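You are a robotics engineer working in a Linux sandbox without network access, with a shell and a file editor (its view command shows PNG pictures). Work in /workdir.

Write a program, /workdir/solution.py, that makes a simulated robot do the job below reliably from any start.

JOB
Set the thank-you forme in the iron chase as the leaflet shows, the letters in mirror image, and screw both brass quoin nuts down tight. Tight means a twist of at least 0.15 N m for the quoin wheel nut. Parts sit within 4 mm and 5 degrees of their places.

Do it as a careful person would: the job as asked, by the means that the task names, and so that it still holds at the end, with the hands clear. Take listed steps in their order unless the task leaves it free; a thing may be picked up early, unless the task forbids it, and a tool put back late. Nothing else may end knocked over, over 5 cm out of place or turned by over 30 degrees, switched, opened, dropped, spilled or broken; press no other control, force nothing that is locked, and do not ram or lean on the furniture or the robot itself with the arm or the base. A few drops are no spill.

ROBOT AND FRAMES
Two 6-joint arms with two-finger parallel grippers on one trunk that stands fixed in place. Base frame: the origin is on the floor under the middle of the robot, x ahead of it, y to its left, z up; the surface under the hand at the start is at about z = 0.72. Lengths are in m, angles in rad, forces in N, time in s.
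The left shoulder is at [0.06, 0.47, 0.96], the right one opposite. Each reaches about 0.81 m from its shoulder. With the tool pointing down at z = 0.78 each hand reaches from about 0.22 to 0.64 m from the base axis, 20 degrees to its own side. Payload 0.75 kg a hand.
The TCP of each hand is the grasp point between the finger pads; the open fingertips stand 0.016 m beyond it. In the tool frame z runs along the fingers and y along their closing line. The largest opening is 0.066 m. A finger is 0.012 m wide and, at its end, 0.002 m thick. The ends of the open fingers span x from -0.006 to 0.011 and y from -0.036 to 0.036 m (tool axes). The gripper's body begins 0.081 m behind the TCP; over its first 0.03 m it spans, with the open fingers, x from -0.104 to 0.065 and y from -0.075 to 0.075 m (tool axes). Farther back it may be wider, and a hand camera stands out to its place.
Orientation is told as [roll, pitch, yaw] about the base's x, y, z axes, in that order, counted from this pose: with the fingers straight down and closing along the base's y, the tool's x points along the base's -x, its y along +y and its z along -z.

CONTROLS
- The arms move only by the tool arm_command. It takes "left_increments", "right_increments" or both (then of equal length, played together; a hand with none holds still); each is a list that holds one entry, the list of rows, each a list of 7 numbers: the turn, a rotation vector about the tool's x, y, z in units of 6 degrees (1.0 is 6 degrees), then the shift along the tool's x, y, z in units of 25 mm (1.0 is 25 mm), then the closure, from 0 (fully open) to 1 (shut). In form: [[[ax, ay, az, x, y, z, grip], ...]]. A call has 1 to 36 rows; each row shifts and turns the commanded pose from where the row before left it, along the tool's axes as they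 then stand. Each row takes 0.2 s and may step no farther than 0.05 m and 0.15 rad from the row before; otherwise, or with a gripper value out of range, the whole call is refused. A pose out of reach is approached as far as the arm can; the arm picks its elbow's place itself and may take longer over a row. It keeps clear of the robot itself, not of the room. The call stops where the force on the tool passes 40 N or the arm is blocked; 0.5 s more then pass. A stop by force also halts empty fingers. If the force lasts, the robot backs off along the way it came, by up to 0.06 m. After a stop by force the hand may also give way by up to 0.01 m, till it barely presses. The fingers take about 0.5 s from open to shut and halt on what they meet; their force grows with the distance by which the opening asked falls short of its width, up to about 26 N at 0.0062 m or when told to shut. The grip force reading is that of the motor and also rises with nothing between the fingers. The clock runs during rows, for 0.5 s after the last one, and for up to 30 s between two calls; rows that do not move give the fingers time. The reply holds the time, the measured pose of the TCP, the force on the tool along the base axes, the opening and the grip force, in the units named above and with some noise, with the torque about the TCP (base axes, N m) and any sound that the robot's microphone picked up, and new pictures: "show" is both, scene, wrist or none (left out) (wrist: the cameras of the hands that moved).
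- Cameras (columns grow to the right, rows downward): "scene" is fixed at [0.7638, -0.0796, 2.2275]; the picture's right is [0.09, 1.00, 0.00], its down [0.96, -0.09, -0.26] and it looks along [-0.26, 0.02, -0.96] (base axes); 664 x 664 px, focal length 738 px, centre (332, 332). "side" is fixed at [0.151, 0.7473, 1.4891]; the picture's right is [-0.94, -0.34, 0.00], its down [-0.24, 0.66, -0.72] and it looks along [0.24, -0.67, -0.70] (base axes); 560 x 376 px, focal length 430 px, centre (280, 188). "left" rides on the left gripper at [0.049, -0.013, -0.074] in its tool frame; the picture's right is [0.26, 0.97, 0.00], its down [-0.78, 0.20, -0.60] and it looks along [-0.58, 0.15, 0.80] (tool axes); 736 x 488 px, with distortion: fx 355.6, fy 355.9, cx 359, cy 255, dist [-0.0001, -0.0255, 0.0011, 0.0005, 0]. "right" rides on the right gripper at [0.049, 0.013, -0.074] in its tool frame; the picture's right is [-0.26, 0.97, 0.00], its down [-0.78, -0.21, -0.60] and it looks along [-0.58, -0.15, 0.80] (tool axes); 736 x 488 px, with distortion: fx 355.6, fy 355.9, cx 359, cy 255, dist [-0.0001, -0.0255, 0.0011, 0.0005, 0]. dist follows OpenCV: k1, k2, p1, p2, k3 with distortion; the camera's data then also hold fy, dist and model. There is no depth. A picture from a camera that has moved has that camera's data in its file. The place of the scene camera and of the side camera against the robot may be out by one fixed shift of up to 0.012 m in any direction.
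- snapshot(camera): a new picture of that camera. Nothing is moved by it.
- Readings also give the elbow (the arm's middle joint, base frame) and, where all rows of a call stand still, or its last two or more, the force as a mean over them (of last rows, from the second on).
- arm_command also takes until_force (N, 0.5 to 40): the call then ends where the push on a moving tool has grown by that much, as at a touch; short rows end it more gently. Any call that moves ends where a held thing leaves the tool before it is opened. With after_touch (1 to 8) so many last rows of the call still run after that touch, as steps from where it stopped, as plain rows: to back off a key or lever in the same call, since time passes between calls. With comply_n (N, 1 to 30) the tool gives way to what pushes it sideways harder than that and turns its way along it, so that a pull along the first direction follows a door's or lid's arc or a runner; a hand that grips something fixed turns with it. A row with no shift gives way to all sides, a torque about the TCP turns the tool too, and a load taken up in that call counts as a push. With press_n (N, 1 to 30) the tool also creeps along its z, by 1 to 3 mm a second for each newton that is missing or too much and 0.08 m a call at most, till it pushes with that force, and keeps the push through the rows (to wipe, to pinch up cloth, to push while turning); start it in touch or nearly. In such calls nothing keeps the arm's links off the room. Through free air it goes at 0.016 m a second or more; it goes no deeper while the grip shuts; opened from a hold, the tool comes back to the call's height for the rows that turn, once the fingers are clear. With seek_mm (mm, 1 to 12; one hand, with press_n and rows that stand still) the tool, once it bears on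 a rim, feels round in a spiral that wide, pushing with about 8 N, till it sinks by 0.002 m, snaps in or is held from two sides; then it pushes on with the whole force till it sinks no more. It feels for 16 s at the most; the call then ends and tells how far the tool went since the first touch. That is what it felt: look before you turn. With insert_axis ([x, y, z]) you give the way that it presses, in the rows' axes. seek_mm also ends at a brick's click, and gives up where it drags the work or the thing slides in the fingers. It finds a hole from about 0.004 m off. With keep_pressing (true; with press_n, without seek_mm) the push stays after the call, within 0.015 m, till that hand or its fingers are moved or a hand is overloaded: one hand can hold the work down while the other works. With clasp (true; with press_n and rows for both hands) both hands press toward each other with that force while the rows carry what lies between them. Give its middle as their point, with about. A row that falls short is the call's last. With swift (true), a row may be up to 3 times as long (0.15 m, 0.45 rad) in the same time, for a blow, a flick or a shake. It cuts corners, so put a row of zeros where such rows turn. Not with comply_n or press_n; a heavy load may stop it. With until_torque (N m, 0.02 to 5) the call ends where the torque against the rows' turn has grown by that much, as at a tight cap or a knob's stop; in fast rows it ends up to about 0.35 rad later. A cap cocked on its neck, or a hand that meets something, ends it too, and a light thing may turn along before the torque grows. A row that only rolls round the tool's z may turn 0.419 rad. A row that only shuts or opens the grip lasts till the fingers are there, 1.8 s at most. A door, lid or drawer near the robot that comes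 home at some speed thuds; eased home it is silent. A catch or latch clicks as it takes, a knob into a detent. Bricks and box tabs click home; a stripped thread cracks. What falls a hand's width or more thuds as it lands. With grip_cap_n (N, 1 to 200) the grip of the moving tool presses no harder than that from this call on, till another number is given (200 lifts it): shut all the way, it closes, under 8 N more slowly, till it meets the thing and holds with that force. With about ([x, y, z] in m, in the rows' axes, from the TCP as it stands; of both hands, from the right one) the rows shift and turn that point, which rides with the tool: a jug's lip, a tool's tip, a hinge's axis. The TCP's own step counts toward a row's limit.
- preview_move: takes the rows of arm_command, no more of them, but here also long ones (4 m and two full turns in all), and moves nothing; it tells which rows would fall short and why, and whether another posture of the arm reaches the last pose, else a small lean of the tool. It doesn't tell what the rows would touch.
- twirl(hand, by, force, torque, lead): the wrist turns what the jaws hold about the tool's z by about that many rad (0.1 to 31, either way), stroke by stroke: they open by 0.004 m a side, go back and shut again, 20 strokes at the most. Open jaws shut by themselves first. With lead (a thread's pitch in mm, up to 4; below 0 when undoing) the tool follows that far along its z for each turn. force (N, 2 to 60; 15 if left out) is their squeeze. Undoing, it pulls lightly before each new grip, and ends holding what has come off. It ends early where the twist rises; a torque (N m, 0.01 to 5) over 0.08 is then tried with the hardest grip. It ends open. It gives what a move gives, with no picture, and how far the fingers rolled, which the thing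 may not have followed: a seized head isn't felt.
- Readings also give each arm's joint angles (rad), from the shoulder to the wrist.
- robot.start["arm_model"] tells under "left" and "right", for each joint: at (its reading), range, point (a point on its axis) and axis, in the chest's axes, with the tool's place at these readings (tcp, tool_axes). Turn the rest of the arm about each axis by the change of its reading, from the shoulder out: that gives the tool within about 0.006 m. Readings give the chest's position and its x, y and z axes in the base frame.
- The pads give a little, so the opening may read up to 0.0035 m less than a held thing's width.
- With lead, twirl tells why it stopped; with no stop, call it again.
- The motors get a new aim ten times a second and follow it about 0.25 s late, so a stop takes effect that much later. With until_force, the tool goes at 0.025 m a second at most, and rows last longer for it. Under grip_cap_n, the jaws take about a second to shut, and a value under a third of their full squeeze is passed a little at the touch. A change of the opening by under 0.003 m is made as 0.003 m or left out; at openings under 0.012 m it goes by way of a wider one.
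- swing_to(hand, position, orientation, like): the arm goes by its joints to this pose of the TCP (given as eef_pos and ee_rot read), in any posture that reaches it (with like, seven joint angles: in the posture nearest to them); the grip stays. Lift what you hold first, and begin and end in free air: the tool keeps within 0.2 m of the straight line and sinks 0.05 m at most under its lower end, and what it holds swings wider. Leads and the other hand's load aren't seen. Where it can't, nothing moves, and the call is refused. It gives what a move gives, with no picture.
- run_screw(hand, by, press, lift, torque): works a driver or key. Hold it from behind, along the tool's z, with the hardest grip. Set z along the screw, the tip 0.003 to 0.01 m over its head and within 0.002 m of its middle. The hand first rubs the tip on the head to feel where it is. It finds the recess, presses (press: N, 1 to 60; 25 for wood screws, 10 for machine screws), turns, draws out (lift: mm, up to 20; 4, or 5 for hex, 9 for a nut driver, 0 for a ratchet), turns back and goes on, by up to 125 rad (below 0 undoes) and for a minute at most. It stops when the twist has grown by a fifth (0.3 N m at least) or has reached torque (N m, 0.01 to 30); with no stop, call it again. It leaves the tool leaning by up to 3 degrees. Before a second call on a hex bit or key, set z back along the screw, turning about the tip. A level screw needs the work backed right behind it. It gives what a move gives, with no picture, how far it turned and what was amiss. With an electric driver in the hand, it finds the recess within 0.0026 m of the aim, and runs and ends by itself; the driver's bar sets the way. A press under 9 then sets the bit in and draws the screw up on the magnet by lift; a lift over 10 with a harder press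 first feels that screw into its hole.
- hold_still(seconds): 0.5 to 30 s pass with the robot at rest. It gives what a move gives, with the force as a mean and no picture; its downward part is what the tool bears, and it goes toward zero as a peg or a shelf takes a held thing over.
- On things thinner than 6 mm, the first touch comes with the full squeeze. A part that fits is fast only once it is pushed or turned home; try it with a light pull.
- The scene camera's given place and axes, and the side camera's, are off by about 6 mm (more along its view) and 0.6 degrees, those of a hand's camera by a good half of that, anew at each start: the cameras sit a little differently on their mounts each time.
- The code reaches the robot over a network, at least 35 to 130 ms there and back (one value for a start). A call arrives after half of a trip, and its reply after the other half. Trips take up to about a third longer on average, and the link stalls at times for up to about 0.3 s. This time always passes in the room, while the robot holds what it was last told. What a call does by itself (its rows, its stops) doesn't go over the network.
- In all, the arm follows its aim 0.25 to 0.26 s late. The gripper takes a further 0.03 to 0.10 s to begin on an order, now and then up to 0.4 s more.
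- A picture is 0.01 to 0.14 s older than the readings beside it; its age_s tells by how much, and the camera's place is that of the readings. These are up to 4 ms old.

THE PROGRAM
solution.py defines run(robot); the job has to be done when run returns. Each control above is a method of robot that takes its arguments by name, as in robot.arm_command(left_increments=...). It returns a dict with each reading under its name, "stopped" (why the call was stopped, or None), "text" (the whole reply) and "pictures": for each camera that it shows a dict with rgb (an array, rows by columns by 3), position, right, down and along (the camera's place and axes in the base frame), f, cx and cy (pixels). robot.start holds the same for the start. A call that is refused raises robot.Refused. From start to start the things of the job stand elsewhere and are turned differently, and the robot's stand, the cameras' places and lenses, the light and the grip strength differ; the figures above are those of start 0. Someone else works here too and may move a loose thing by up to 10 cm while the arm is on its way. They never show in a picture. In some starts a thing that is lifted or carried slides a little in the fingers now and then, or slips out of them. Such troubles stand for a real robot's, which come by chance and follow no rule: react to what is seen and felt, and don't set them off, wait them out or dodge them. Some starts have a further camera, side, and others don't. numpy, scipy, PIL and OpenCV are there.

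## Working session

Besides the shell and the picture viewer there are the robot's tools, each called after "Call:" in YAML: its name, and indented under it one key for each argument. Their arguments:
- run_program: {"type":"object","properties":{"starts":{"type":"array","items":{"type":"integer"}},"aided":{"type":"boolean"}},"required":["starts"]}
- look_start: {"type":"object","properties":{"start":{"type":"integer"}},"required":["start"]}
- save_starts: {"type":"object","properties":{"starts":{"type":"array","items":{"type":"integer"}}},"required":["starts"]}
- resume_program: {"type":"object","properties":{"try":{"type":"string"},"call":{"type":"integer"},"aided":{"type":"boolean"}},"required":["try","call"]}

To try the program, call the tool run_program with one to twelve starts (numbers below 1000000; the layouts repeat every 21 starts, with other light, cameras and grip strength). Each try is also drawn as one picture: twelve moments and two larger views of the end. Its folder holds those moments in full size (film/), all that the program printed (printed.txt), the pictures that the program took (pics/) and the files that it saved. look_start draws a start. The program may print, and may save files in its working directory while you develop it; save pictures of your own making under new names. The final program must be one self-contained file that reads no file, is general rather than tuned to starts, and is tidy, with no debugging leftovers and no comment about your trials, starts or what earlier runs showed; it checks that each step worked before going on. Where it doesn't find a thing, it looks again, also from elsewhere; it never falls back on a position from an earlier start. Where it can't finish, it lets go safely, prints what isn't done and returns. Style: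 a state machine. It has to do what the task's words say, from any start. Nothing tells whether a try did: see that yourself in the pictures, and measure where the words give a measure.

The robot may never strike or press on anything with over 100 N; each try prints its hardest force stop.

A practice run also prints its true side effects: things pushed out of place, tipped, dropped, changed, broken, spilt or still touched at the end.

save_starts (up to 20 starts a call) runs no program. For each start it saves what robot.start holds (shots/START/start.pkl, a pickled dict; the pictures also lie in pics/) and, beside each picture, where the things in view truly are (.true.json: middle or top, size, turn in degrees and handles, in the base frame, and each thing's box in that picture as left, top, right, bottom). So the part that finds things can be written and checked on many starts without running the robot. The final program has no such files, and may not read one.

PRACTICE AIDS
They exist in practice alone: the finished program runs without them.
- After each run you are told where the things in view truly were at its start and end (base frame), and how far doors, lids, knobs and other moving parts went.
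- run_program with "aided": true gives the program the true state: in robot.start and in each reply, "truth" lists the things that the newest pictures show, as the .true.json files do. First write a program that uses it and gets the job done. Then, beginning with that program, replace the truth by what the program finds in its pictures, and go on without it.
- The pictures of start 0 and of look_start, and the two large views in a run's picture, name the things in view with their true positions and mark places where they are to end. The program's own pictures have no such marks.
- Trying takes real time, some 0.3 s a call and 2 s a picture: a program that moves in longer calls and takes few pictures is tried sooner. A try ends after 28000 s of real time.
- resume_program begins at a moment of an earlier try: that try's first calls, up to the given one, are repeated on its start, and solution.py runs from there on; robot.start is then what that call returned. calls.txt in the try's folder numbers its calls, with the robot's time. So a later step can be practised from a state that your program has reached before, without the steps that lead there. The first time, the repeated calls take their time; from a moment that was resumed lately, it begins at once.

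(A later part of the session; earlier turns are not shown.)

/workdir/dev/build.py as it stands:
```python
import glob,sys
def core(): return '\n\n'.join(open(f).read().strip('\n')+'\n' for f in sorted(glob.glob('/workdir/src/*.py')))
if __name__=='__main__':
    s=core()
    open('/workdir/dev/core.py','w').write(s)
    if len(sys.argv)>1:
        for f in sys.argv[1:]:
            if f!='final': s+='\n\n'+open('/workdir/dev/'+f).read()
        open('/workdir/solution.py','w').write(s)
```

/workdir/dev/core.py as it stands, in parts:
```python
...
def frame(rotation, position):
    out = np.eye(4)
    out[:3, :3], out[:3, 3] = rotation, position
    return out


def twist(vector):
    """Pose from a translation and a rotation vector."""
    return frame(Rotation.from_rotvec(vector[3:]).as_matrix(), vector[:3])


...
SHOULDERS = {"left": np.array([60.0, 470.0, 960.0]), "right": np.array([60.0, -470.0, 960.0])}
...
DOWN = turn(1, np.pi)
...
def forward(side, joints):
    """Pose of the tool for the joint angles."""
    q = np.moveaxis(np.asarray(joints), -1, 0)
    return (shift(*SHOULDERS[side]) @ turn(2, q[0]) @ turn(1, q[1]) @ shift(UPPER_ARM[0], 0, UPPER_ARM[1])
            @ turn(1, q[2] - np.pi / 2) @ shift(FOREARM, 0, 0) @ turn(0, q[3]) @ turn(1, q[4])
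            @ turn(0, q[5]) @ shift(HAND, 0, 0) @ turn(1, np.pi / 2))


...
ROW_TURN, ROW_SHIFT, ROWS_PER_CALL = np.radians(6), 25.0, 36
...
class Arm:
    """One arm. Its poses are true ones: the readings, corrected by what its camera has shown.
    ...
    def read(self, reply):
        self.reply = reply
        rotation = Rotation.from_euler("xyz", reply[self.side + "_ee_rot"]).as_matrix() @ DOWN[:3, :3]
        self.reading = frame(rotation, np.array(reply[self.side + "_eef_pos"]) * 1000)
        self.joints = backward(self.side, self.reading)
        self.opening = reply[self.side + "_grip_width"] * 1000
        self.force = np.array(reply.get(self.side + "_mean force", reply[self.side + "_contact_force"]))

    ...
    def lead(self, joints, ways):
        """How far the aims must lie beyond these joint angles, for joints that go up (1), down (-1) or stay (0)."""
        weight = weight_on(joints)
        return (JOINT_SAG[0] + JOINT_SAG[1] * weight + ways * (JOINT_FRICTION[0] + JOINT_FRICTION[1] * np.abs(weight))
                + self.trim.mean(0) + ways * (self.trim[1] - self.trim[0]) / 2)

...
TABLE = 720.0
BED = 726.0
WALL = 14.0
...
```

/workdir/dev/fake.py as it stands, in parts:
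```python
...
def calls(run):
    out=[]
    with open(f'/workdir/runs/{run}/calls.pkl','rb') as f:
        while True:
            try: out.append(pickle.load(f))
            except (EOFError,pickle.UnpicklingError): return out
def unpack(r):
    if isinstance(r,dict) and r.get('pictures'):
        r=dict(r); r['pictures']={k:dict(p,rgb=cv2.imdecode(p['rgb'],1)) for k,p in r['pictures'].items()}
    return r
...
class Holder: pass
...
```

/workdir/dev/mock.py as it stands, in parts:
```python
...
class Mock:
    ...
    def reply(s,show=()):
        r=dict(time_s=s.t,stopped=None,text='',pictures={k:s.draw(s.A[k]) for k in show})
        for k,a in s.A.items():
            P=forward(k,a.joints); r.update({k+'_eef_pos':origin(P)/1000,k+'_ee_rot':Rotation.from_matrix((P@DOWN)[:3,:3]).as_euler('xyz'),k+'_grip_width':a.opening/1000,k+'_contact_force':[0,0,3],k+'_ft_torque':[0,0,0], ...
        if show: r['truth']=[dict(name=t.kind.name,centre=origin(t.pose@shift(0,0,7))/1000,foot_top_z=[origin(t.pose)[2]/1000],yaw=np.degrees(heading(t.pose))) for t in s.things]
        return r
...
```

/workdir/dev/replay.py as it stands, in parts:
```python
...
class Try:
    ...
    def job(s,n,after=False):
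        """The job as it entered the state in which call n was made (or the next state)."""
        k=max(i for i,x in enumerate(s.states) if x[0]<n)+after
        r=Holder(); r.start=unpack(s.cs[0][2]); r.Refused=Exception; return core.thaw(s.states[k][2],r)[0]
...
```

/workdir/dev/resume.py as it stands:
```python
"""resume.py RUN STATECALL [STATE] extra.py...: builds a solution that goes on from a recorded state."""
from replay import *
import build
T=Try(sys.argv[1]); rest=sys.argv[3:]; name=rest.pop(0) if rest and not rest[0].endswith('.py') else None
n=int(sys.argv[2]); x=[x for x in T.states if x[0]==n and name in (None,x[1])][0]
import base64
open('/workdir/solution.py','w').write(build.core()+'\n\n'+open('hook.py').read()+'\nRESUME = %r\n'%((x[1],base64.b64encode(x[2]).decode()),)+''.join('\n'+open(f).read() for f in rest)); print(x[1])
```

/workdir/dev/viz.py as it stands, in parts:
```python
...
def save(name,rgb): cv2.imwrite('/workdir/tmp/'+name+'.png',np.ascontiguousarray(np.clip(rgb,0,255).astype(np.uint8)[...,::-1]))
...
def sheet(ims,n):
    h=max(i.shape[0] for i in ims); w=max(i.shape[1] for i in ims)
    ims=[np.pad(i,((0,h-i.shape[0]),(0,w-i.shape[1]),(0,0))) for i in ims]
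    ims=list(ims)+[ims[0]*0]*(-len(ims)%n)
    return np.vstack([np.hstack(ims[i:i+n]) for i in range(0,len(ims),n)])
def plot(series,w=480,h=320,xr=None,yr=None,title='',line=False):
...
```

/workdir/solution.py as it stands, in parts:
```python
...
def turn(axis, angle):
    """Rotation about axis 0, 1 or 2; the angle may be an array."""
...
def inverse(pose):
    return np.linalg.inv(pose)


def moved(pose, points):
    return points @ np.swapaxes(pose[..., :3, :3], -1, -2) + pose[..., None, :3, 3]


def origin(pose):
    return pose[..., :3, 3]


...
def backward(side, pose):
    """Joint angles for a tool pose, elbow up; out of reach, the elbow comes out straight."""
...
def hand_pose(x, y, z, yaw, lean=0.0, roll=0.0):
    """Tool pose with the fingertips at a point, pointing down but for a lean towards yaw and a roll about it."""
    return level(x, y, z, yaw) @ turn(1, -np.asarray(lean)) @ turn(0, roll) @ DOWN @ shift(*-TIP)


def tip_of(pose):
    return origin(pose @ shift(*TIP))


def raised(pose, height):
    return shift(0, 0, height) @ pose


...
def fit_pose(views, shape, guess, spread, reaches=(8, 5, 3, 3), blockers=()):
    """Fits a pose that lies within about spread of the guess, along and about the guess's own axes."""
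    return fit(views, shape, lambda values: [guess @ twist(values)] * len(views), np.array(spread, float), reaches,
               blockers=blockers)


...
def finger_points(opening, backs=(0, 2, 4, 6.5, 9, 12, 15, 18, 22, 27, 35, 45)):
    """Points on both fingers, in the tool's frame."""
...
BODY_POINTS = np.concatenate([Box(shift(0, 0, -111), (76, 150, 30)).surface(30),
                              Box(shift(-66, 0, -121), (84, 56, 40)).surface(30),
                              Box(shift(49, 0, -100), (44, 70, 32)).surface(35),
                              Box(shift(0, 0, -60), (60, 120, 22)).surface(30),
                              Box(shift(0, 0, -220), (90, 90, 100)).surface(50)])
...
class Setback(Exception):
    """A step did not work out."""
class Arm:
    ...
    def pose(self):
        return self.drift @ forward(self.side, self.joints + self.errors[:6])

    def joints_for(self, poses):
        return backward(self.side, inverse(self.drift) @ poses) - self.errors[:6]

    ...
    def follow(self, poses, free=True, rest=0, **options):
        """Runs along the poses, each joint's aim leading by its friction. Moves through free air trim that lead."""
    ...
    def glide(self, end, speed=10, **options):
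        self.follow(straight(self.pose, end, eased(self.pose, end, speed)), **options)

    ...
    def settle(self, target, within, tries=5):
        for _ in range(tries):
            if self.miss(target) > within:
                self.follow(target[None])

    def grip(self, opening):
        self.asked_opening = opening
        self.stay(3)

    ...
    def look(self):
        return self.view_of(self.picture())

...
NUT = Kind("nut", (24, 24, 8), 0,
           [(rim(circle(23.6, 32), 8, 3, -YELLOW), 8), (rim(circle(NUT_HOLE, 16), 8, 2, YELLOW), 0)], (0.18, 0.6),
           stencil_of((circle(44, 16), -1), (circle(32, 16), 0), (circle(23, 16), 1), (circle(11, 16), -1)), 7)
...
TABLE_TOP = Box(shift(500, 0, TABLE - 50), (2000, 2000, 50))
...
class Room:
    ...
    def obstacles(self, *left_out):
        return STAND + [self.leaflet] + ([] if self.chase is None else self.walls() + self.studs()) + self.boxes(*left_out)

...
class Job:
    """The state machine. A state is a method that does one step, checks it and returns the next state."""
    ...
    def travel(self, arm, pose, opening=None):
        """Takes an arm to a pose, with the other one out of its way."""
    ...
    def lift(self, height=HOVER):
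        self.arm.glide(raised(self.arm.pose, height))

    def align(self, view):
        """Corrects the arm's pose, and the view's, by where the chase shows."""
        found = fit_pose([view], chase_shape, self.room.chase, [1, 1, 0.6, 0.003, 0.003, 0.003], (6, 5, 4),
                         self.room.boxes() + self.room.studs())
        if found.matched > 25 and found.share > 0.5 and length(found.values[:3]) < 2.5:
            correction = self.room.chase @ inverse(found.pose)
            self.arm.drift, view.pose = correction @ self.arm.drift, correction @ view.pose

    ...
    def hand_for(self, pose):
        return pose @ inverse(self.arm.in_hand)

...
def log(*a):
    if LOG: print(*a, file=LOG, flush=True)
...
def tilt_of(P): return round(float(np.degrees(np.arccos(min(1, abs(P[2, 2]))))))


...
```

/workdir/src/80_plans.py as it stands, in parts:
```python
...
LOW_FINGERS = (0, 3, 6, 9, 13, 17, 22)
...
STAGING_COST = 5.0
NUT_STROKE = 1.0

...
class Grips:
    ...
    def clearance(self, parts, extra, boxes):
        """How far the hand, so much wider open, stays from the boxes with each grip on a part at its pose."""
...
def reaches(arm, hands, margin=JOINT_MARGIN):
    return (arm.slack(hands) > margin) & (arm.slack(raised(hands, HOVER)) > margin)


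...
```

```bash
cd /workdir; ls runs/011_start10 runs/011_start10/pics; cat runs/011_start10/calls.txt | tail -9 | cut -c1-260; cd dev; export OMP_NUM_THREADS=1; python - <<'EOF'
from replay import *
cs=calls('011_start10'); ims=[]
for name,k,r in cs:
    if name=='twirl': print([l for l in r['text'].split('\n') if l.startswith(('time','right_eef','right_ee_rot','right_grip','stopped','fingers','strokes','sound','heard'))], [x for x in r if not x.startswith(('left','right'))])
    if name=='snapshot': ims.append(np.clip(unpack(r)['pictures']['right']['rgb']*1.2,0,255))
viz.save('a',viz.sheet(ims,2))
EOF
```

```text
runs/011_start10:
calls.pkl
calls.txt
film
film.png
log.txt
pics
printed.txt
solution.py
states.pkl

runs/011_start10/pics:
404_right.json
404_right.png
409_right.json
409_right.png
351 750.3 s arm_command
352 751.7 s arm_command
353 754.5 s arm_command
354 792.4 s twirl
355 792.5 s snapshot
356 833.6 s twirl
357 913.8 s twirl
358 915.9 s twirl
359 915.9 s snapshot
['time_s: 792.4', 'right_eef_pos: [0.4534, -0.1136, 0.7552]', 'right_ee_rot: [-0.066, -0.007, -2.056]', 'right_grip_width: 0.0659', 'right_gripper_force: 0.1', 'stopped: the force on the tool changed by as much as was asked; the commanded pose is now the measured one', 'fingers rolled: 1.92', 'strokes: 2'] ['stopped', 'text', 'time_s', 'chest position', 'chest axes', 'fingers rolled', 'strokes', 'truth', 'pictures']
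['time_s: 833.6', 'right_eef_pos: [0.4538, -0.1122, 0.7571]', 'right_ee_rot: [-0.014, 0.077, -0.478]', 'right_grip_width: 0.0655', 'right_gripper_force: 0.1', 'stopped: the force on the tool changed by as much as was asked; the commanded pose is now the measured one', 'fingers rolled: 0.0', 'strokes: 0'] ['stopped', 'text', 'time_s', 'chest position', 'chest axes', 'fingers rolled', 'strokes', 'truth', 'pictures']
['time_s: 913.8', 'right_eef_pos: [0.4484, -0.1122, 0.7452]', 'right_ee_rot: [-0.105, 0.037, -1.234]', 'right_grip_width: 0.0503', 'right_gripper_force: 13.3', 'fingers rolled: 2.601', 'strokes: 5', 'stopped: the grip shut on nothing'] ['stopped', 'text', 'time_s', 'chest position', 'chest axes', 'fingers rolled', 'strokes', 'truth', 'pictures']
['time_s: 915.9', 'right_eef_pos: [0.4484, -0.1131, 0.7451]', 'right_ee_rot: [-0.103, 0.037, -1.257]', 'right_grip_width: 0.0494', 'right_gripper_force: 16.6', 'fingers rolled: 0.0', 'strokes: 0', 'stopped: the jaws are shut, and hold nothing'] ['stopped', 'text', 'time_s', 'chest position', 'chest axes', 'fingers rolled', 'strokes', 'truth', 'pictures']
```

View /workdir/tmp/a.png

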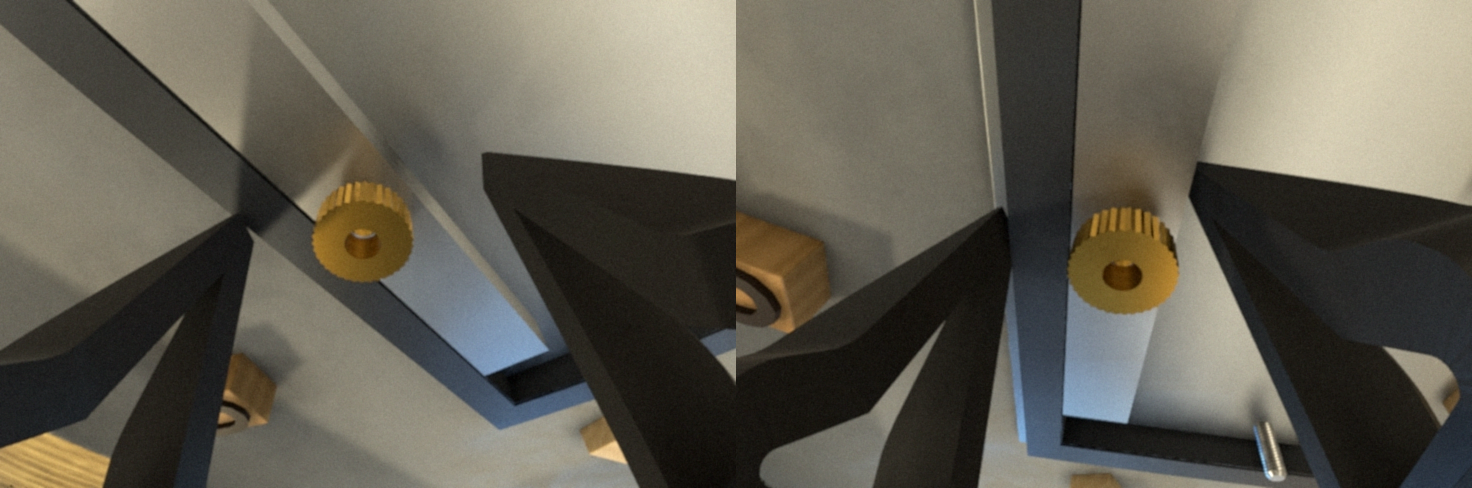

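```bash
cd /workdir; cat >> src/80_plans.py <<'EOF'


def plan_strokes(room, arms, nut, seat):
    """An arm and its poses along a long clockwise turn about a nut's stud, leaning as little as need be."""
    yaws, options = -np.arange(0, 4 * np.pi, 0.1), []
    fingers, others = finger_points(NUT_OPENING, LOW_FINGERS), room.obstacles(nut)
    for arm, lean in itertools.product(arms, np.arange(0, 0.75, 0.05)):
        hands = seat @ turn(2, yaws) @ hand_pose(4 * np.tan(lean), 0, 3 + 5 * np.sin(lean), 0, lean)
        usable = (reaches(arm, hands) & (clearance(moved(hands, fingers), others, 3) > 1.5)
                  & (clearance(moved(hands, BODY_POINTS), others + [TABLE_TOP], 10) > 8))
        usable[1:] &= np.abs(np.diff(arm.joints_for(hands), axis=0)).max(1) < 0.25
        runs, count = ndimage.label(usable)
        if count:
            run = hands[runs == np.bincount(runs)[1:].argmax() + 1]
            run = run[max(0, len(run) // 2 - 16):][:32]
            options.append((20 / len(run) + 4 * lean + 0.2 * arm.parked, arm, run))
    if not options:
        raise Setback("no way to turn the nut")
    return min(options, key=lambda option: option[0])[1:]
EOF
sed -i 's/^NUT_STROKE = 1.0/NUT_STROKE = 1.0\nNUT_OPENING = 35.0/' src/80_plans.py
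cd dev; cat > x1.py <<'EOF'
def end(job):
    a = job.arm; rb = job.robot; seat = job.goal; nut = job.thing
    H = job.hand_for(job.plan.target)
    a.follow(seat @ turn(2, -np.linspace(0, 1.0, 10)) @ inverse(seat) @ H, free=False)
    a.grip(NUT_OPENING); a.load = None; job.lift(20)
    a, hands = plan_strokes(job.room, job.arms, nut, seat); print(a.side, len(hands), tilt_of(hands[0]))
    job.travel(a, raised(hands[0], 20), NUT_OPENING); a.glide(hands[0], 5); total = 1.0; tight = 0
    def height():
        v = a.look(); job.align(v)
        f = max((fit_pose([v], NUT.shape, raised(seat, h), [.4, .4, 2, 0, 0, 0], (8, 5, 4)) for h in (0, 3, 6)), key=lambda f: f.matched)
        return '%s sh %.2f' % (origin(inverse(seat) @ f.pose), f.share)
    for k in range(40):
        h = height() if k % 3 == 0 or tight else ''
        a.settle(hands[0], 1.5, 2); a.grip(0); w = a.opening
        a.follow(hands, free=False, rest=2); total += .1 * (len(hands) - 1)
        tq = np.array(a.reply[a.side + '_ft_torque']); lag = (backward(a.side, a.aim) - a.joints) * 1000
        line = 'k%d tot %.1f open %.1f/%.1f tz %.2f lag6 %.0f miss %s F %s %s %s' % (k, total, w, a.opening, tq @ a.pose[:3, 2], lag[5], tip_of(a.pose) - tip_of(hands[-1]), a.force, h, [l for l in a.reply['text'].split('\n') if 'sound' in l or 'heard' in l] or '')
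        log(line); tight += lag[5] > 18
        a.grip(NUT_OPENING)
        if tight >= 3: break
        a.follow(hands[::-1])
    log(height())
    job.lift()
Job.end = end
EOF
export OMP_NUM_THREADS=1; python resume.py 010_start10 352 x1.py; sed -i 's/^BED = 726.0/BED = 724.8/' ../solution.py
```

```text
end
```

Call:
resume_program:
  try: "010_start10"
  call: 352

```text
start 10: the program ran to its end; ended at 1091 s after 139 calls; force stops 0; side effects: fm nut1 is still touched; picture: runs/012_start10/film.png
truly, at the start (base frame, m): wood letter o block middle [0.326, -0.151, 0.732], turned -106.0 degrees; wood letter t block middle [0.371, 0.271, 0.732], turned -116.0 degrees; wood heart ornament middle [0.456, 0.096, 0.732], turned 86.0 degrees; wood letter n block middle [0.372, -0.093, 0.732], turned -174.0 degrees; wood letter u block middle [0.271, 0.002, 0.732], turned 27.0 degrees; wood letter k block middle [0.357, 0.113, 0.732], turned 179.0 degrees; wood letter a block middle [0.565, 0.185, 0.732], turned -109.0 degrees; wood heart ornament middle [0.46, 0.186, 0.732], turned 35.0 degrees; wood letter h block middle [0.617, 0.389, 0.732], turned -104.0 degrees; wood letter y block middle [0.523, 0.336, 0.732], turned -116.0 degrees; wide furniture block middle [0.333, -0.353, 0.727], turned -97.0 degrees; wide furniture block middle [0.487, -0.371, 0.727], turned -66.0 degrees; narrow furniture block middle [0.396, -0.392, 0.727], turned -179.0 degrees; narrow furniture block middle [0.451, -0.575, 0.727], turned 130.0 degrees; reglet strip middle [0.358, -0.662, 0.727], turned 175.0 degrees; quoin bar middle [0.63, -0.472, 0.727], turned 34.0 degrees
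truly, at the end (base frame, m): wood letter o block middle [0.326, -0.151, 0.732], turned -106.0 degrees; wood letter t block middle [0.371, 0.271, 0.732], turned -116.0 degrees; wood heart ornament middle [0.456, 0.096, 0.732], turned 86.0 degrees; wood letter n block middle [0.569, -0.081, 0.738], turned 90.0 degrees; wood letter u block middle [0.271, 0.002, 0.732], turned 27.0 degrees; wood letter k block middle [0.571, -0.052, 0.738], turned -90.0 degrees; wood letter a block middle [0.565, 0.185, 0.732], turned -109.0 degrees; wood heart ornament middle [0.46, 0.186, 0.732], turned 35.0 degrees; wood letter h block middle [0.617, 0.389, 0.732], turned -104.0 degrees; wood letter y block middle [0.523, 0.336, 0.732], turned -116.0 degrees; wide furniture block middle [0.606, -0.111, 0.733], turned -90.0 degrees; wide furniture block middle [0.487, -0.371, 0.727], turned -66.0 degrees; narrow furniture block middle [0.544, -0.031, 0.733], turned 90.0 degrees; narrow furniture block middle [0.451, -0.575, 0.727], turned 130.0 degrees; reglet strip middle [0.358, -0.662, 0.727], turned 175.0 degrees; quoin bar middle [0.63, -0.472, 0.727], turned 34.0 degrees
right 32 0
end: stopped in row 4 (right hand): the held thing left the tool; the commanded pose is now the measured one
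grasp: the fingers do not get down beside the part
```

```bash
cd /workdir; grep -v -E "settle|align|glide" runs/012_start10/log.txt | cut -c1-170; cd dev;  export OMP_NUM_THREADS=1; python resume.py 010_start0 296 x1.py; sed -i 's/^BED = 726.0/BED = 724.8/' ../solution.py
```

```text
#0 t752 cpu0 end nut
!! #3 right 32 0
k0 tot 4.1 open 22.5/22.4 tz -0.02 lag6 11 miss [-0.8 -0.5 -0. ] F [ 7.5  6.5 -0.3] [-0.8 -0.2  8. ] sh 0.92 
k1 tot 7.2 open 22.3/22.3 tz -0.02 lag6 6 miss [-1.8  0.5 -1.1] F [ 6.8  6.2 -6.3]  
k2 tot 10.3 open 22.4/22.3 tz -0.07 lag6 4 miss [-0.6 -0.4  0.7] F [6.4 5.1 0.1]  
k3 tot 13.4 open 22.4/22.4 tz -0.06 lag6 3 miss [-0.7 -0.4  0.3] F [ 4.2  3.3 -0.4] [-0.9  0.   6.1] sh 0.98 
k4 tot 16.5 open 22.4/22.4 tz -0.07 lag6 4 miss [-1.2  0.1 -3.2] F [11.8  9.8 -6.9]  
k5 tot 19.6 open 22.4/22.4 tz -0.03 lag6 7 miss [-0.6 -0.2  0. ] F [ 6.   5.  -0.1]  
k6 tot 22.7 open 22.4/22.3 tz -0.06 lag6 3 miss [-0.8  0.3  0.9] F [6.7 5.5 0.2] [-0.8 -0.1  4.3] sh 0.98 
k7 tot 25.8 open 22.3/22.3 tz -0.08 lag6 8 miss [-0.4 -0.3 -1.2] F [6.2 4.9 0.1]  
k8 tot 28.9 open 22.3/22.3 tz -0.04 lag6 7 miss [-0.  -0.7 -1.5] F [4.5 3.1 0.1]  
k9 tot 32.0 open 22.3/22.3 tz -0.09 lag6 13 miss [-0.6 -0.2 -0.4] F [3.3 2.3 0.5] [-0.9  0.   2. ] sh 0.93 
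!! #73 end: stopped in row 4 (right hand): the held thing left the tool; the commanded pose is now the measured one
#73 t970 cpu2 recover nut
#75 t974 cpu2 choose nut
#75 t974 cpu2 inspect nut
   #78 spot nut:0.92 H:0.65
#78 t985 cpu4 grasp nut
   plan left tilt 0 tip [0.  0.  1.5] w 24 staged 279.0 -80.0 720.0 0.0d
   #81 near nut sh 0.88 n 42 moved [ 0.6  0.6 -0.1 -0.  -0.   0. ] doubt [0.1 0.1 0.2] 
   #88 in hand sh 1.00 n 37 [-0.5 -0.1  2.2 -0.1 -0.3  0. ] open 22.4 
#88 t1007 cpu5 carry nut
#89 t1012 cpu5 stage nut
   #90 in hand sh 0.76 n 28 [-0.3  0.2  0.8  0.1 -0.4 -0. ] open 22.4 
#93 t1018 cpu5 inspect nut
   #97 spot nut:0.91 U:0.74
#97 t1033 cpu6 grasp nut
   plan right tilt 0 tip [0.  0.  1.5] w 24 gap [0. 0.] 454.6 -110.0 742.8 -0.2d
   #99 near nut sh 0.85 n 41 moved [-0.3  0.6 -0.1 -0.   0.  -0. ] doubt [0.1 0.1 0.2] 
!! #109 grasp: the fingers do not get down beside the part
#109 t1051 cpu7 recover nut
#111 t1054 cpu7 choose nut
#111 t1054 cpu7 inspect nut
   #113 spot nut:0.91 U:0.74 O:0.73
#113 t1057 cpu8 grasp nut
   plan right tilt 0 tip [0.  0.  1.5] w 24 gap [0. 0.] 454.6 -110.0 742.8 -0.2d
   #115 near nut sh 0.83 n 40 moved [ 0.  -0.2 -0.1 -0.   0.  -0. ] doubt [0.1 0.1 0.2] 
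   #127 in hand sh 1.00 n 39 [-0.3 -0.1  0.3  0.1 -0.9 -0. ] open 22.5 
#127 t1076 cpu9 carry nut
#128 t1078 cpu9 start_nut nut
   #129 in hand sh 0.74 n 29 [-0.1 -0.   0.2  0.  -0.2 -0. ] open 22.5 
end
```

```bash
cd /workdir/dev; export OMP_NUM_THREADS=1; cat > t28.py <<'EOF'
from replay import *
def jl(run):
    T=Try(run); j=T.job(1) if T.states[0][0]==0 and T.states[0][1]!='prepare' else None
    cs=T.cs; r=Holder(); r.start=cs[0][2]; A={s:Arm(r,s) for s in SHOULDERS}; out={}
    if j:
        for a in j.arms: A[a.side].aim=a.aim
    for n,(name,k,rep) in enumerate(cs):
        if name=='swing_to' and not isinstance(rep,str):
            A[k['hand']].aim=frame(Rotation.from_euler('xyz',k['orientation']).as_matrix()@DOWN[:3,:3],np.array(k['position'])*1000); A[k['hand']].read(rep)
        if name!='arm_command' or isinstance(rep,str): continue
        for s,a in A.items():
            if s+'_increments' not in k: continue
            aims=[backward(s,a.aim)]
            for row in k[s+'_increments'][0]:
                a.aim=a.aim@twist(np.r_[np.array(row[3:6])*25,np.array(row[:3])*ROW_TURN]); aims.append(backward(s,a.aim))
            q0=a.joints; a.read(rep); out[n]=dict(side=s,aims=np.array(aims),q0=q0,q=a.joints,t=rep['time_s'],tip=tip_of(a.reading),open=a.opening,F=a.force,g=row[6],stop=rep['stopped'],show='show' in k,lead0=a.lead(a.joints,0),fr=a.lead(a.joints,1)-a.lead(a.joints,0))
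            if rep['stopped']: a.aim=a.reading
    return out
def show(L,ns):
    for n in ns:
        x=L.get(n)
        if x: print(n,len(x['aims'])-1,'dt%.1f'%(x['t']-L.get(n-1,x)['t']),'tip',x['tip'],'op %.1f'%x['open'],'daim',np.round((x['aims'][-1]-x['aims'][0])*1000),'dq',np.round((x['q']-x['q0'])*1000),'lag',np.round((x['aims'][-1]-x['q']-x['lead0'])*1000),'Fz %.0f'%x['F'][2],'S' if x['stop'] else '')
if __name__=='__main__':
    L=jl(sys.argv[1]); 
    for r in sys.argv[2:]:
        a,b=map(int,r.split('-')); show(L,range(a,b+1)); print('fr',L[b]['fr']*1000)
EOF
python t28.py 012_start10 66-73 100-109; python t28.py 010_start0 254-263
```

```text
66 3 dt1.3 tip [ 454.6 -113.1  744.3] op 22.3 daim [ 0.  0. -0.  0.  0.  0.] dq [-1. -0.  9.  9. 12. -2.] lag [  2. -31.  29.  -2. -32.   1.] Fz -0 
67 35 dt7.6 tip [ 454.4 -112.7  742.9] op 22.3 daim [ -12.   -0.    0.   -2.   -0. 3091.] dq [ -10.    4.   -3.   -3.    0. 3078.] lag [  0. -36.  32.  -0. -33.  13.] Fz 1 
68 3 dt1.4 tip [ 457.1 -110.3  744.4] op 35.3 daim [ 0.  0. -0.  0.  0.  0.] dq [ -0.  -1.  -3.   0. -10.  14.] lag [  0. -34.  36.  -1. -23.  -1.] Fz -3 
69 33 dt7.2 tip [ 453.8 -102.5  743.3] op 36.0 daim [   12.     0.    -0.     0.     0. -3093.] dq [   25.     8.   -13.     4.    -1. -3080.] lag [-13. -42.  48.  -5. -21. -14.] Fz -4 
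70 2 dt1.0 tip [ 453.4 -102.6  743.7] op 35.7 daim [-4.  0.  0. -3.  0. -2.] dq [ 0. -1. -0.  0.  3. -3.] lag [-18. -42.  49.  -8. -24. -13.] Fz -4 
71 2 dt1.0 tip [ 453.5 -102.7  743.7] op 35.7 daim [-2.  0.  0. -2.  0. -2.] dq [ 0.  0. -0. -2.  0. -2.] lag [-20. -42.  49.  -8. -25. -12.] Fz -5 
72 3 dt1.4 tip [ 446.7 -104.1  741.8] op 19.7 daim [ 0.  0.  0. -0.  0.  0.] dq [ 6. -3. 13.  1.  9.  7.] lag [-26. -39.  36.  -9. -34. -19.] Fz -1 
73 35 dt1.6 tip [445.7 -96.5 744.3] op 0.0 daim [  -8.   -0.    0.    3.   -0. 3097.] dq [ 10.   4. -17.   6.   2.  84.] lag [ -44.  -43.   54.  -11.  -36. 2993.] Fz 1 S
fr [ 2.2 16.5  7.3  2.5  3.5  2.8]
100 6 dt1.8 tip [286.4 -73.1 744.6] op 36.0 daim [ -3.  65. -21.   8. -61.   8.] dq [ -1.  63.  -8.   5. -64.   5.] lag [ 1. 32. -3. 16.  3. -8.] Fz 2 
101 2 dt1.0 tip [283.6 -75.7 743.1] op 36.0 daim [ 5.  2.  9.  2. 20. -6.] dq [  1.   3.   1.   5.  12. -12.] lag [ 5. 31.  5. 13. 11. -2.] Fz 2 
102 2 dt1.0 tip [282.6 -76.4 742.6] op 36.0 daim [ 0.  2.  0.  2.  1. 12.] dq [ 1.  0.  1. -0.  2. 15.] lag [ 4. 32.  4. 15. 10. -4.] Fz 2 
103 2 dt0.9 tip [281.9 -76.4 742.4] op 36.0 daim [ -5.   2.  -9.   2.   1. -11.] dq [-1.  0.  1.  6.  0. -9.] lag [-1. 34. -6. 11. 11. -6.] Fz 3 
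104 2 dt1.0 tip [282.4 -77.8 741.3] op 36.0 daim [ 0.  2. -1. -6.  1.  9.] dq [-1.  3. -2. -5.  5.  3.] lag [ 0. 32. -5. 11.  7. -0.] Fz 2 
105 2 dt1.0 tip [283.7 -74.1 741.3] op 36.0 daim [  5.   2.   9.   6. -21.  -8.] dq [  0.   0.   0.   4. -18.  -8.] lag [ 5. 34.  4. 13.  4. -1.] Fz 3 
106 6 dt1.8 tip [283.3 -74.  727.3] op 36.0 daim [ -5.  28. -12.   1. -22.   8.] dq [ -1.  33.  -5.   5. -25.   6.] lag [ 1. 29. -3.  9.  6.  1.] Fz 2 
107 2 dt0.9 tip [282.1 -80.4 725.6] op 36.0 daim [  5.   2.  19. -13.  19.  -3.] dq [  0.  -1.   9. -15.  11.   4.] lag [ 5. 32.  7. 11. 14. -6.] Fz 2 
108 2 dt1.0 tip [281.7 -78.9 726.4] op 36.0 daim [  0.   2. -19.  12.   2.  -3.] dq [ 1.  2. -8.  4.  9.  2.] lag [  5.  32.  -3.  19.   7. -11.] Fz 3 
109 2 dt1.0 tip [282.2 -75.3 726. ] op 36.0 daim [ -5.   2.   8.   2. -18.  -2.] dq [  1.   2.  -2.   7. -14.  -8.] lag [-1. 31.  7. 14.  2. -4.] Fz 3 
fr [ 2.2 14.3  6.3  2.5  3.5  2.8]
254 4 dt1.4 tip [405.5 -66.  752.9] op 25.7 daim [  5.  75. -26.  -5. -31.   7.] dq [  3.  43. -13.  -2. -28.   2.] lag [ 4.  8. -6.  1. -4. -1.] Fz 2 
255 2 dt0.9 tip [404.1 -65.7 753.7] op 25.7 daim [  1. -37.  18.  -0.   4.   1.] dq [ 4. -4.  4. -6. -2.  7.] lag [  1. -25.   8.   6.   2.  -7.] Fz -8 
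256 2 dt1.0 tip [404.8 -64.9 756.2] op 25.7 daim [ -6.  -1. -18.   3.   0.  -5.] dq [ 0. -5.  1. -0. -2. -2.] lag [ -6. -21. -11.  10.   4. -10.] Fz -8 
257 2 dt1.0 tip [406.  -63.5 759.1] op 25.7 daim [-0. 18. -1.  1.  5. -1.] dq [ 0. -1. -9. -1.  8. -3.] lag [-6. -1. -3. 11.  1. -8.] Fz -2 
258 2 dt0.9 tip [404.4 -66.2 753.8] op 25.7 daim [-0. 18. 18.  1. -9.  2.] dq [-2.  7.  7.  4. -4.  2.] lag [-4. 10.  8.  9. -5. -8.] Fz 2 
259 2 dt1.0 tip [407.7 -62.9 757.2] op 25.7 daim [  4. -36. -16.  -2.  -1.  -2.] dq [-0. -2. -7.  2. -6. -6.] lag [ -0. -24.  -1.   4.   1.  -4.] Fz -7 
260 2 dt1.0 tip [405.9 -64.4 756.3] op 25.7 daim [ 3. -1. 16. -2.  8.  5.] dq [ 1. -2.  7. -2. -0.  8.] lag [  2. -23.   8.   4.   9.  -6.] Fz -7 
261 2 dt0.9 tip [406.3 -63.7 758.2] op 25.7 daim [ -3.  18. -14.   2.   1.  -3.] dq [-0. -0. -7.  1.  9. -1.] lag [-1. -5.  1.  6.  1. -8.] Fz -3 
262 2 dt1.0 tip [404.5 -65.4 754.5] op 25.7 daim [-0.  0. 14. -0. -8. -0.] dq [  0.  -0.  16.   2. -15.  -1.] lag [-1. -4. -1.  4.  8. -8.] Fz -2 
263 6 dt1.8 tip [405.4 -64.6 740.1] op 25.7 daim [ -0.  49. -12.   8. -28.  -9.] dq [ -1.  35. -14.   5. -14.  -8.] lag [-1.  9.  2.  7. -6. -8.] Fz 4 
fr [ 2.2 15.8  7.1  2.5  3.5  2.8]
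```

```bash
cd /workdir/dev; export OMP_NUM_THREADS=1; python t28.py 012_start10 1-24 73-82 | sed 's/ \+/ /g; s/\.\]/]/g; s/\. / /g'; python - <<'EOF'
from t28 import *
for run in ('010_start0','010_start10'):
    L=jl(run); T=Try(run)
    for n,name,b in T.states[20::14]:
        j=T.job(n+1); print(run,n,[np.round(a.trim*1000).astype(int).tolist() for a in j.arms])
EOF
```

```text
1 11 dt0.0 tip [ 453.7 -112.3 747.8] op 22.3 daim [-25 -39 25 48 -17 961] dq [-21 -6 14 45 -14 953] lag [ -4 -21 9 4 -14 5] Fz -2 
2 3 dt1.3 tip [ 454.9 -112.3 748.6] op 35.3 daim [-0 0 -0 -0 0 -0] dq [-2 -1 -0 1 -2 1] lag [ -2 -20 9 3 -12 5] Fz -3 
3 5 dt1.6 tip [ 456.4 -111.4 769 ] op 35.3 daim [ 2 -37 -16 -1 55 -4] dq [ -1 -30 -14 -0 43 -0] lag [ 1 -27 8 1 -0 1] Fz -5 
4 29 dt7.1 tip [ 457.7 -109.9 765.7] op 35.3 daim [ 26 -28 80 -31 -89 -2201] dq [ 23 -29 66 -33 -79 -2195] lag [ 4 -26 21 3 -10 -5] Fz -5 
5 7 dt2.0 tip [ 457.5 -110.5 744.7] op 35.3 daim [ -4 68 4 -2 -40 2] dq [ -1 31 16 0 -53 -4] lag [ 1 11 8 1 3 1] Fz 4 
6 1 dt0.8 tip [ 457.4 -110.6 744.4] op 35.3 daim [ 0 0 0 -0 -0 -0] dq [-0 0 1 0 -1 -0] lag [ 1 11 7 1 4 1] Fz 3 
7 2 dt1.0 tip [ 456 -111.6 744.3] op 35.3 daim [ -0 -17 3 1 8 -1] dq [ 1 1 -2 -2 10 3] lag [-1 -7 12 4 3 -4] Fz -2 
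8 2 dt1.0 tip [ 455.6 -112.4 744.3] op 35.3 daim [ 0 0 1 2 -4 -2] dq [-1 -1 2 0 2 -1] lag [ 0 -7 12 6 -3 -5] Fz 0 
9 3 dt1.3 tip [ 454.2 -113.1 743.7] op 22.5 daim [-0 0 0 0 0 -0] dq [-1 0 2 6 4 -6] lag [ 1 -7 10 -0 -7 1] Fz 0 
10 35 dt7.6 tip [ 454.2 -113 743.3] op 22.4 daim [ -12 -17 1 -1 -4 3093] dq [ -12 -1 4 -0 -5 3082] lag [ 1 -23 7 -1 -6 11] Fz -0 
11 3 dt1.4 tip [ 455 -111.9 743.8] op 35.4 daim [ 0 -0 0 -0 -0 0] dq [ 1 1 -4 0 -0 12] lag [ 1 -24 11 -1 -5 -0] Fz -5 
12 33 dt7.2 tip [ 457.7 -111.7 744.6] op 35.4 daim [ 12 0 -0 0 0 -3093] dq [ 10 3 -9 -4 1 -3088] lag [ 2 -26 19 2 -6 -5] Fz -5 
13 2 dt1.0 tip [ 456.3 -110.8 744.7] op 35.4 daim [ 4 -1 2 0 -0 -0] dq [ 4 -3 6 -2 -5 1] lag [ 2 -24 15 4 -1 -7] Fz -4 
14 2 dt1.0 tip [ 454.6 -113.6 742.4] op 35.4 daim [-8 17 1 2 8 -1] dq [-2 -1 11 0 -3 -5] lag [-3 -5 5 6 9 -2] Fz -1 
15 3 dt1.5 tip [ 454.8 -113.7 743 ] op 22.3 daim [-0 0 -0 -0 0 -0] dq [-1 1 -4 2 5 -0] lag [-2 -6 8 4 4 -2] Fz -1 
16 35 dt7.6 tip [ 453.2 -111.9 742.2] op 22.3 daim [ -8 -17 -1 -2 -7 3094] dq [ -9 5 -7 5 7 3086] lag [ -1 -28 14 -3 -10 6] Fz -6 
17 3 dt1.4 tip [ 454.5 -112 742.9] op 35.3 daim [ 0 -0 0 -0 0 0] dq [-0 -2 2 -4 -5 9] lag [ -1 -26 12 1 -5 -3] Fz -5 
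18 33 dt7.3 tip [ 457.3 -111.2 744.2] op 35.3 daim [ 12 0 -0 0 0 -3093] dq [ 10 5 -15 -0 7 -3093] lag [ 1 -30 26 1 -11 -3] Fz -4 
19 2 dt0.9 tip [ 456.5 -110.6 744.8] op 35.3 daim [ 4 -2 2 -2 -2 5] dq [ 2 -2 1 -0 0 3] lag [ 3 -30 27 -1 -14 -0] Fz -5 
20 2 dt1.0 tip [ 456.3 -110.8 745.3] op 35.3 daim [-4 -1 2 -0 -2 -5] dq [ 0 -3 5 -0 -3 -1] lag [ -0 -28 24 -1 -12 -4] Fz -6 
21 3 dt1.4 tip [ 454.2 -112.6 744.6] op 22.4 daim [-0 0 0 0 0 -0] dq [-0 -2 6 0 5 -0] lag [ -0 -27 18 -2 -17 -4] Fz -1 
22 35 dt7.6 tip [ 454.3 -112.9 744 ] op 22.3 daim [ -12 -0 2 2 -2 3092] dq [ -12 -2 6 -2 -7 3085] lag [ -0 -25 14 2 -11 4] Fz 0 
23 3 dt1.4 tip [ 455.1 -111.4 744.4] op 35.3 daim [ 0 0 -0 0 0 -0] dq [ 1 1 -3 1 -3 7] lag [ -1 -26 17 1 -8 -3] Fz -4 
24 33 dt7.1 tip [ 457.4 -110.9 744.4] op 35.3 daim [ 12 0 -0 0 0 -3092] dq [ 10 7 -14 1 6 -3091] lag [ 1 -33 31 -0 -14 -5] Fz -6 
fr [ 2.2 16.4 7.3 2.5 3.5 2.8]
73 35 dt1.6 tip [445.7 -96.5 744.3] op 0.0 daim [ -8 -0 0 3 -0 3097] dq [ 10 4 -17 6 2 84] lag [ -44 -43 54 -11 -36 2993] Fz 1 S
74 3 dt2.2 tip [444.9 -96.6 744.4] op 4.1 daim [-0 0 -0 -0 0 -0] dq [ 1 -0 0 0 3 1] lag [-1 23 7 -1 -3 -1] Fz 0 
75 6 dt1.8 tip [449.1 -92.8 791.4] op 4.1 daim [ -2 -107 -15 1 67 -3] dq [ 0 -87 -1 -3 53 2] lag [-3 2 -6 4 11 -6] Fz -7 
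76 31 dt6.9 tip [ 336.5 -514 931 ] op 4.1 daim [-948 -985 1018 -8 7 1447] dq [-958 -995 1010 18 1 1420] lag [ 8 2 2 -23 16 22] Fz -1 
77 15 dt3.6 tip [582.2 259.2 842.9] op 65.9 daim [ -447 1245 -1618 -268 518 -1067] dq [ -443 1263 -1653 -267 542 -1072] lag [ -3 -14 52 1 -36 3] Fz -0 
78 1 dt0.7 tip [582.4 258.9 843.3] op 65.9 daim [ 0 0 -0 -0 0 -0] dq [-0 1 -2 -1 1 1] lag [ -3 -14 54 2 -37 2] Fz -0 
79 36 dt9.8 tip [578.1 251.4 773.3] op 65.9 daim [-131 -179 489 280 -503 3516] dq [-129 -168 516 279 -517 3521] lag [ -5 -26 27 0 -21 -4] Fz -5 
80 3 dt1.2 tip [567.9 244.5 768.4] op 65.9 daim [-10 -4 26 -15 -5 279] dq [-12 -10 37 -15 -13 272] lag [ -3 -20 16 -0 -12 3] Fz -4 
81 1 dt0.7 tip [567.8 244 768.6] op 65.9 daim [ 0 0 -0 0 0 0] dq [-1 -2 3 -0 -3 6] lag [ -2 -19 14 -0 -9 -3] Fz -5 
82 6 dt1.9 tip [569.7 245.4 738.1] op 36.0 daim [ 3 91 -19 4 -52 -2] dq [ 3 58 -6 -1 -51 5] lag [ -2 14 1 5 -10 -10] Fz 3 
fr [ 2.2 17 7.4 2.5 3.5 2.8]
010_start0 103 [[[1, 1, -3, -1, -3, 1], [-1, 2, 2, 1, 1, 0]], [[-3, -2, 8, 2, -5, -1], [-1, -3, 4, 1, -1, 0]]]
010_start0 162 [[[2, 1, 0, 0, 2, -1], [-1, 1, -2, 1, 1, 1]], [[-3, -1, 9, 3, -3, -4], [-1, -2, 4, 3, -2, -5]]]
010_start0 240 [[[4, 2, 6, -8, -3, 4], [4, 2, 1, -3, -3, 8]], [[-2, -4, 10, 3, -5, -4], [-1, -6, 5, 2, 0, -4]]]
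010_start10 103 [[[-1, 0, 6, 3, -4, -1], [0, -3, 3, 0, -3, -1]], [[-1, 0, -1, 1, 1, -2], [0, 0, 0, 3, -1, -2]]]
010_start10 164 [[[0, -2, 5, 1, -4, 1], [-1, 1, 5, 0, -4, -1]], [[-1, -3, 1, 5, -1, 0], [1, 0, 4, 3, 2, -3]]]
010_start10 227 [[[0, -1, 0, 0, -5, -3], [-1, 5, 4, 2, -4, -1]], [[-2, -6, 10, 5, 1, -1], [-1, -7, 2, 4, -3, -2]]]
010_start10 294 [[[0, -1, 0, 0, -5, -3], [-1, 5, 4, 2, -4, -1]], [[-2, 0, -2, 2, 7, -1], [1, -3, -5, 3, 6, -4]]]
```

```bash
cd /workdir/dev; export OMP_NUM_THREADS=1; cat > t29.py <<'EOF'
from t28 import *
ims=[]
for run in sys.argv[1:]:
    L=jl(run)
    for s in SHOULDERS:
        N=[];E=[]
        for n,x in L.items():
            if x['side']!=s or len(x['aims'])<5 or x['stop']: continue
            w=np.sign(x['aims'][-1]-x['aims'][-3])*(np.abs(x['aims'][-1]-x['aims'][-3])>.002)
            if (w[1:3]==0).any(): continue
            q=x['q']+x['lead0']+w*x['fr']; E.append(origin(forward(s,q)-forward(s,x['aims'][-1]))); N.append(n)
        if N: E=np.array(E); ims.append(viz.plot([(N,E[:,k]) for k in range(3)],480,260,yr=(-12,12),title=run+' '+s))
viz.save('a',viz.sheet(ims,2))
EOF
python t29.py 010_start0 010_start10 012_start10
```

```text
(no output)
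```

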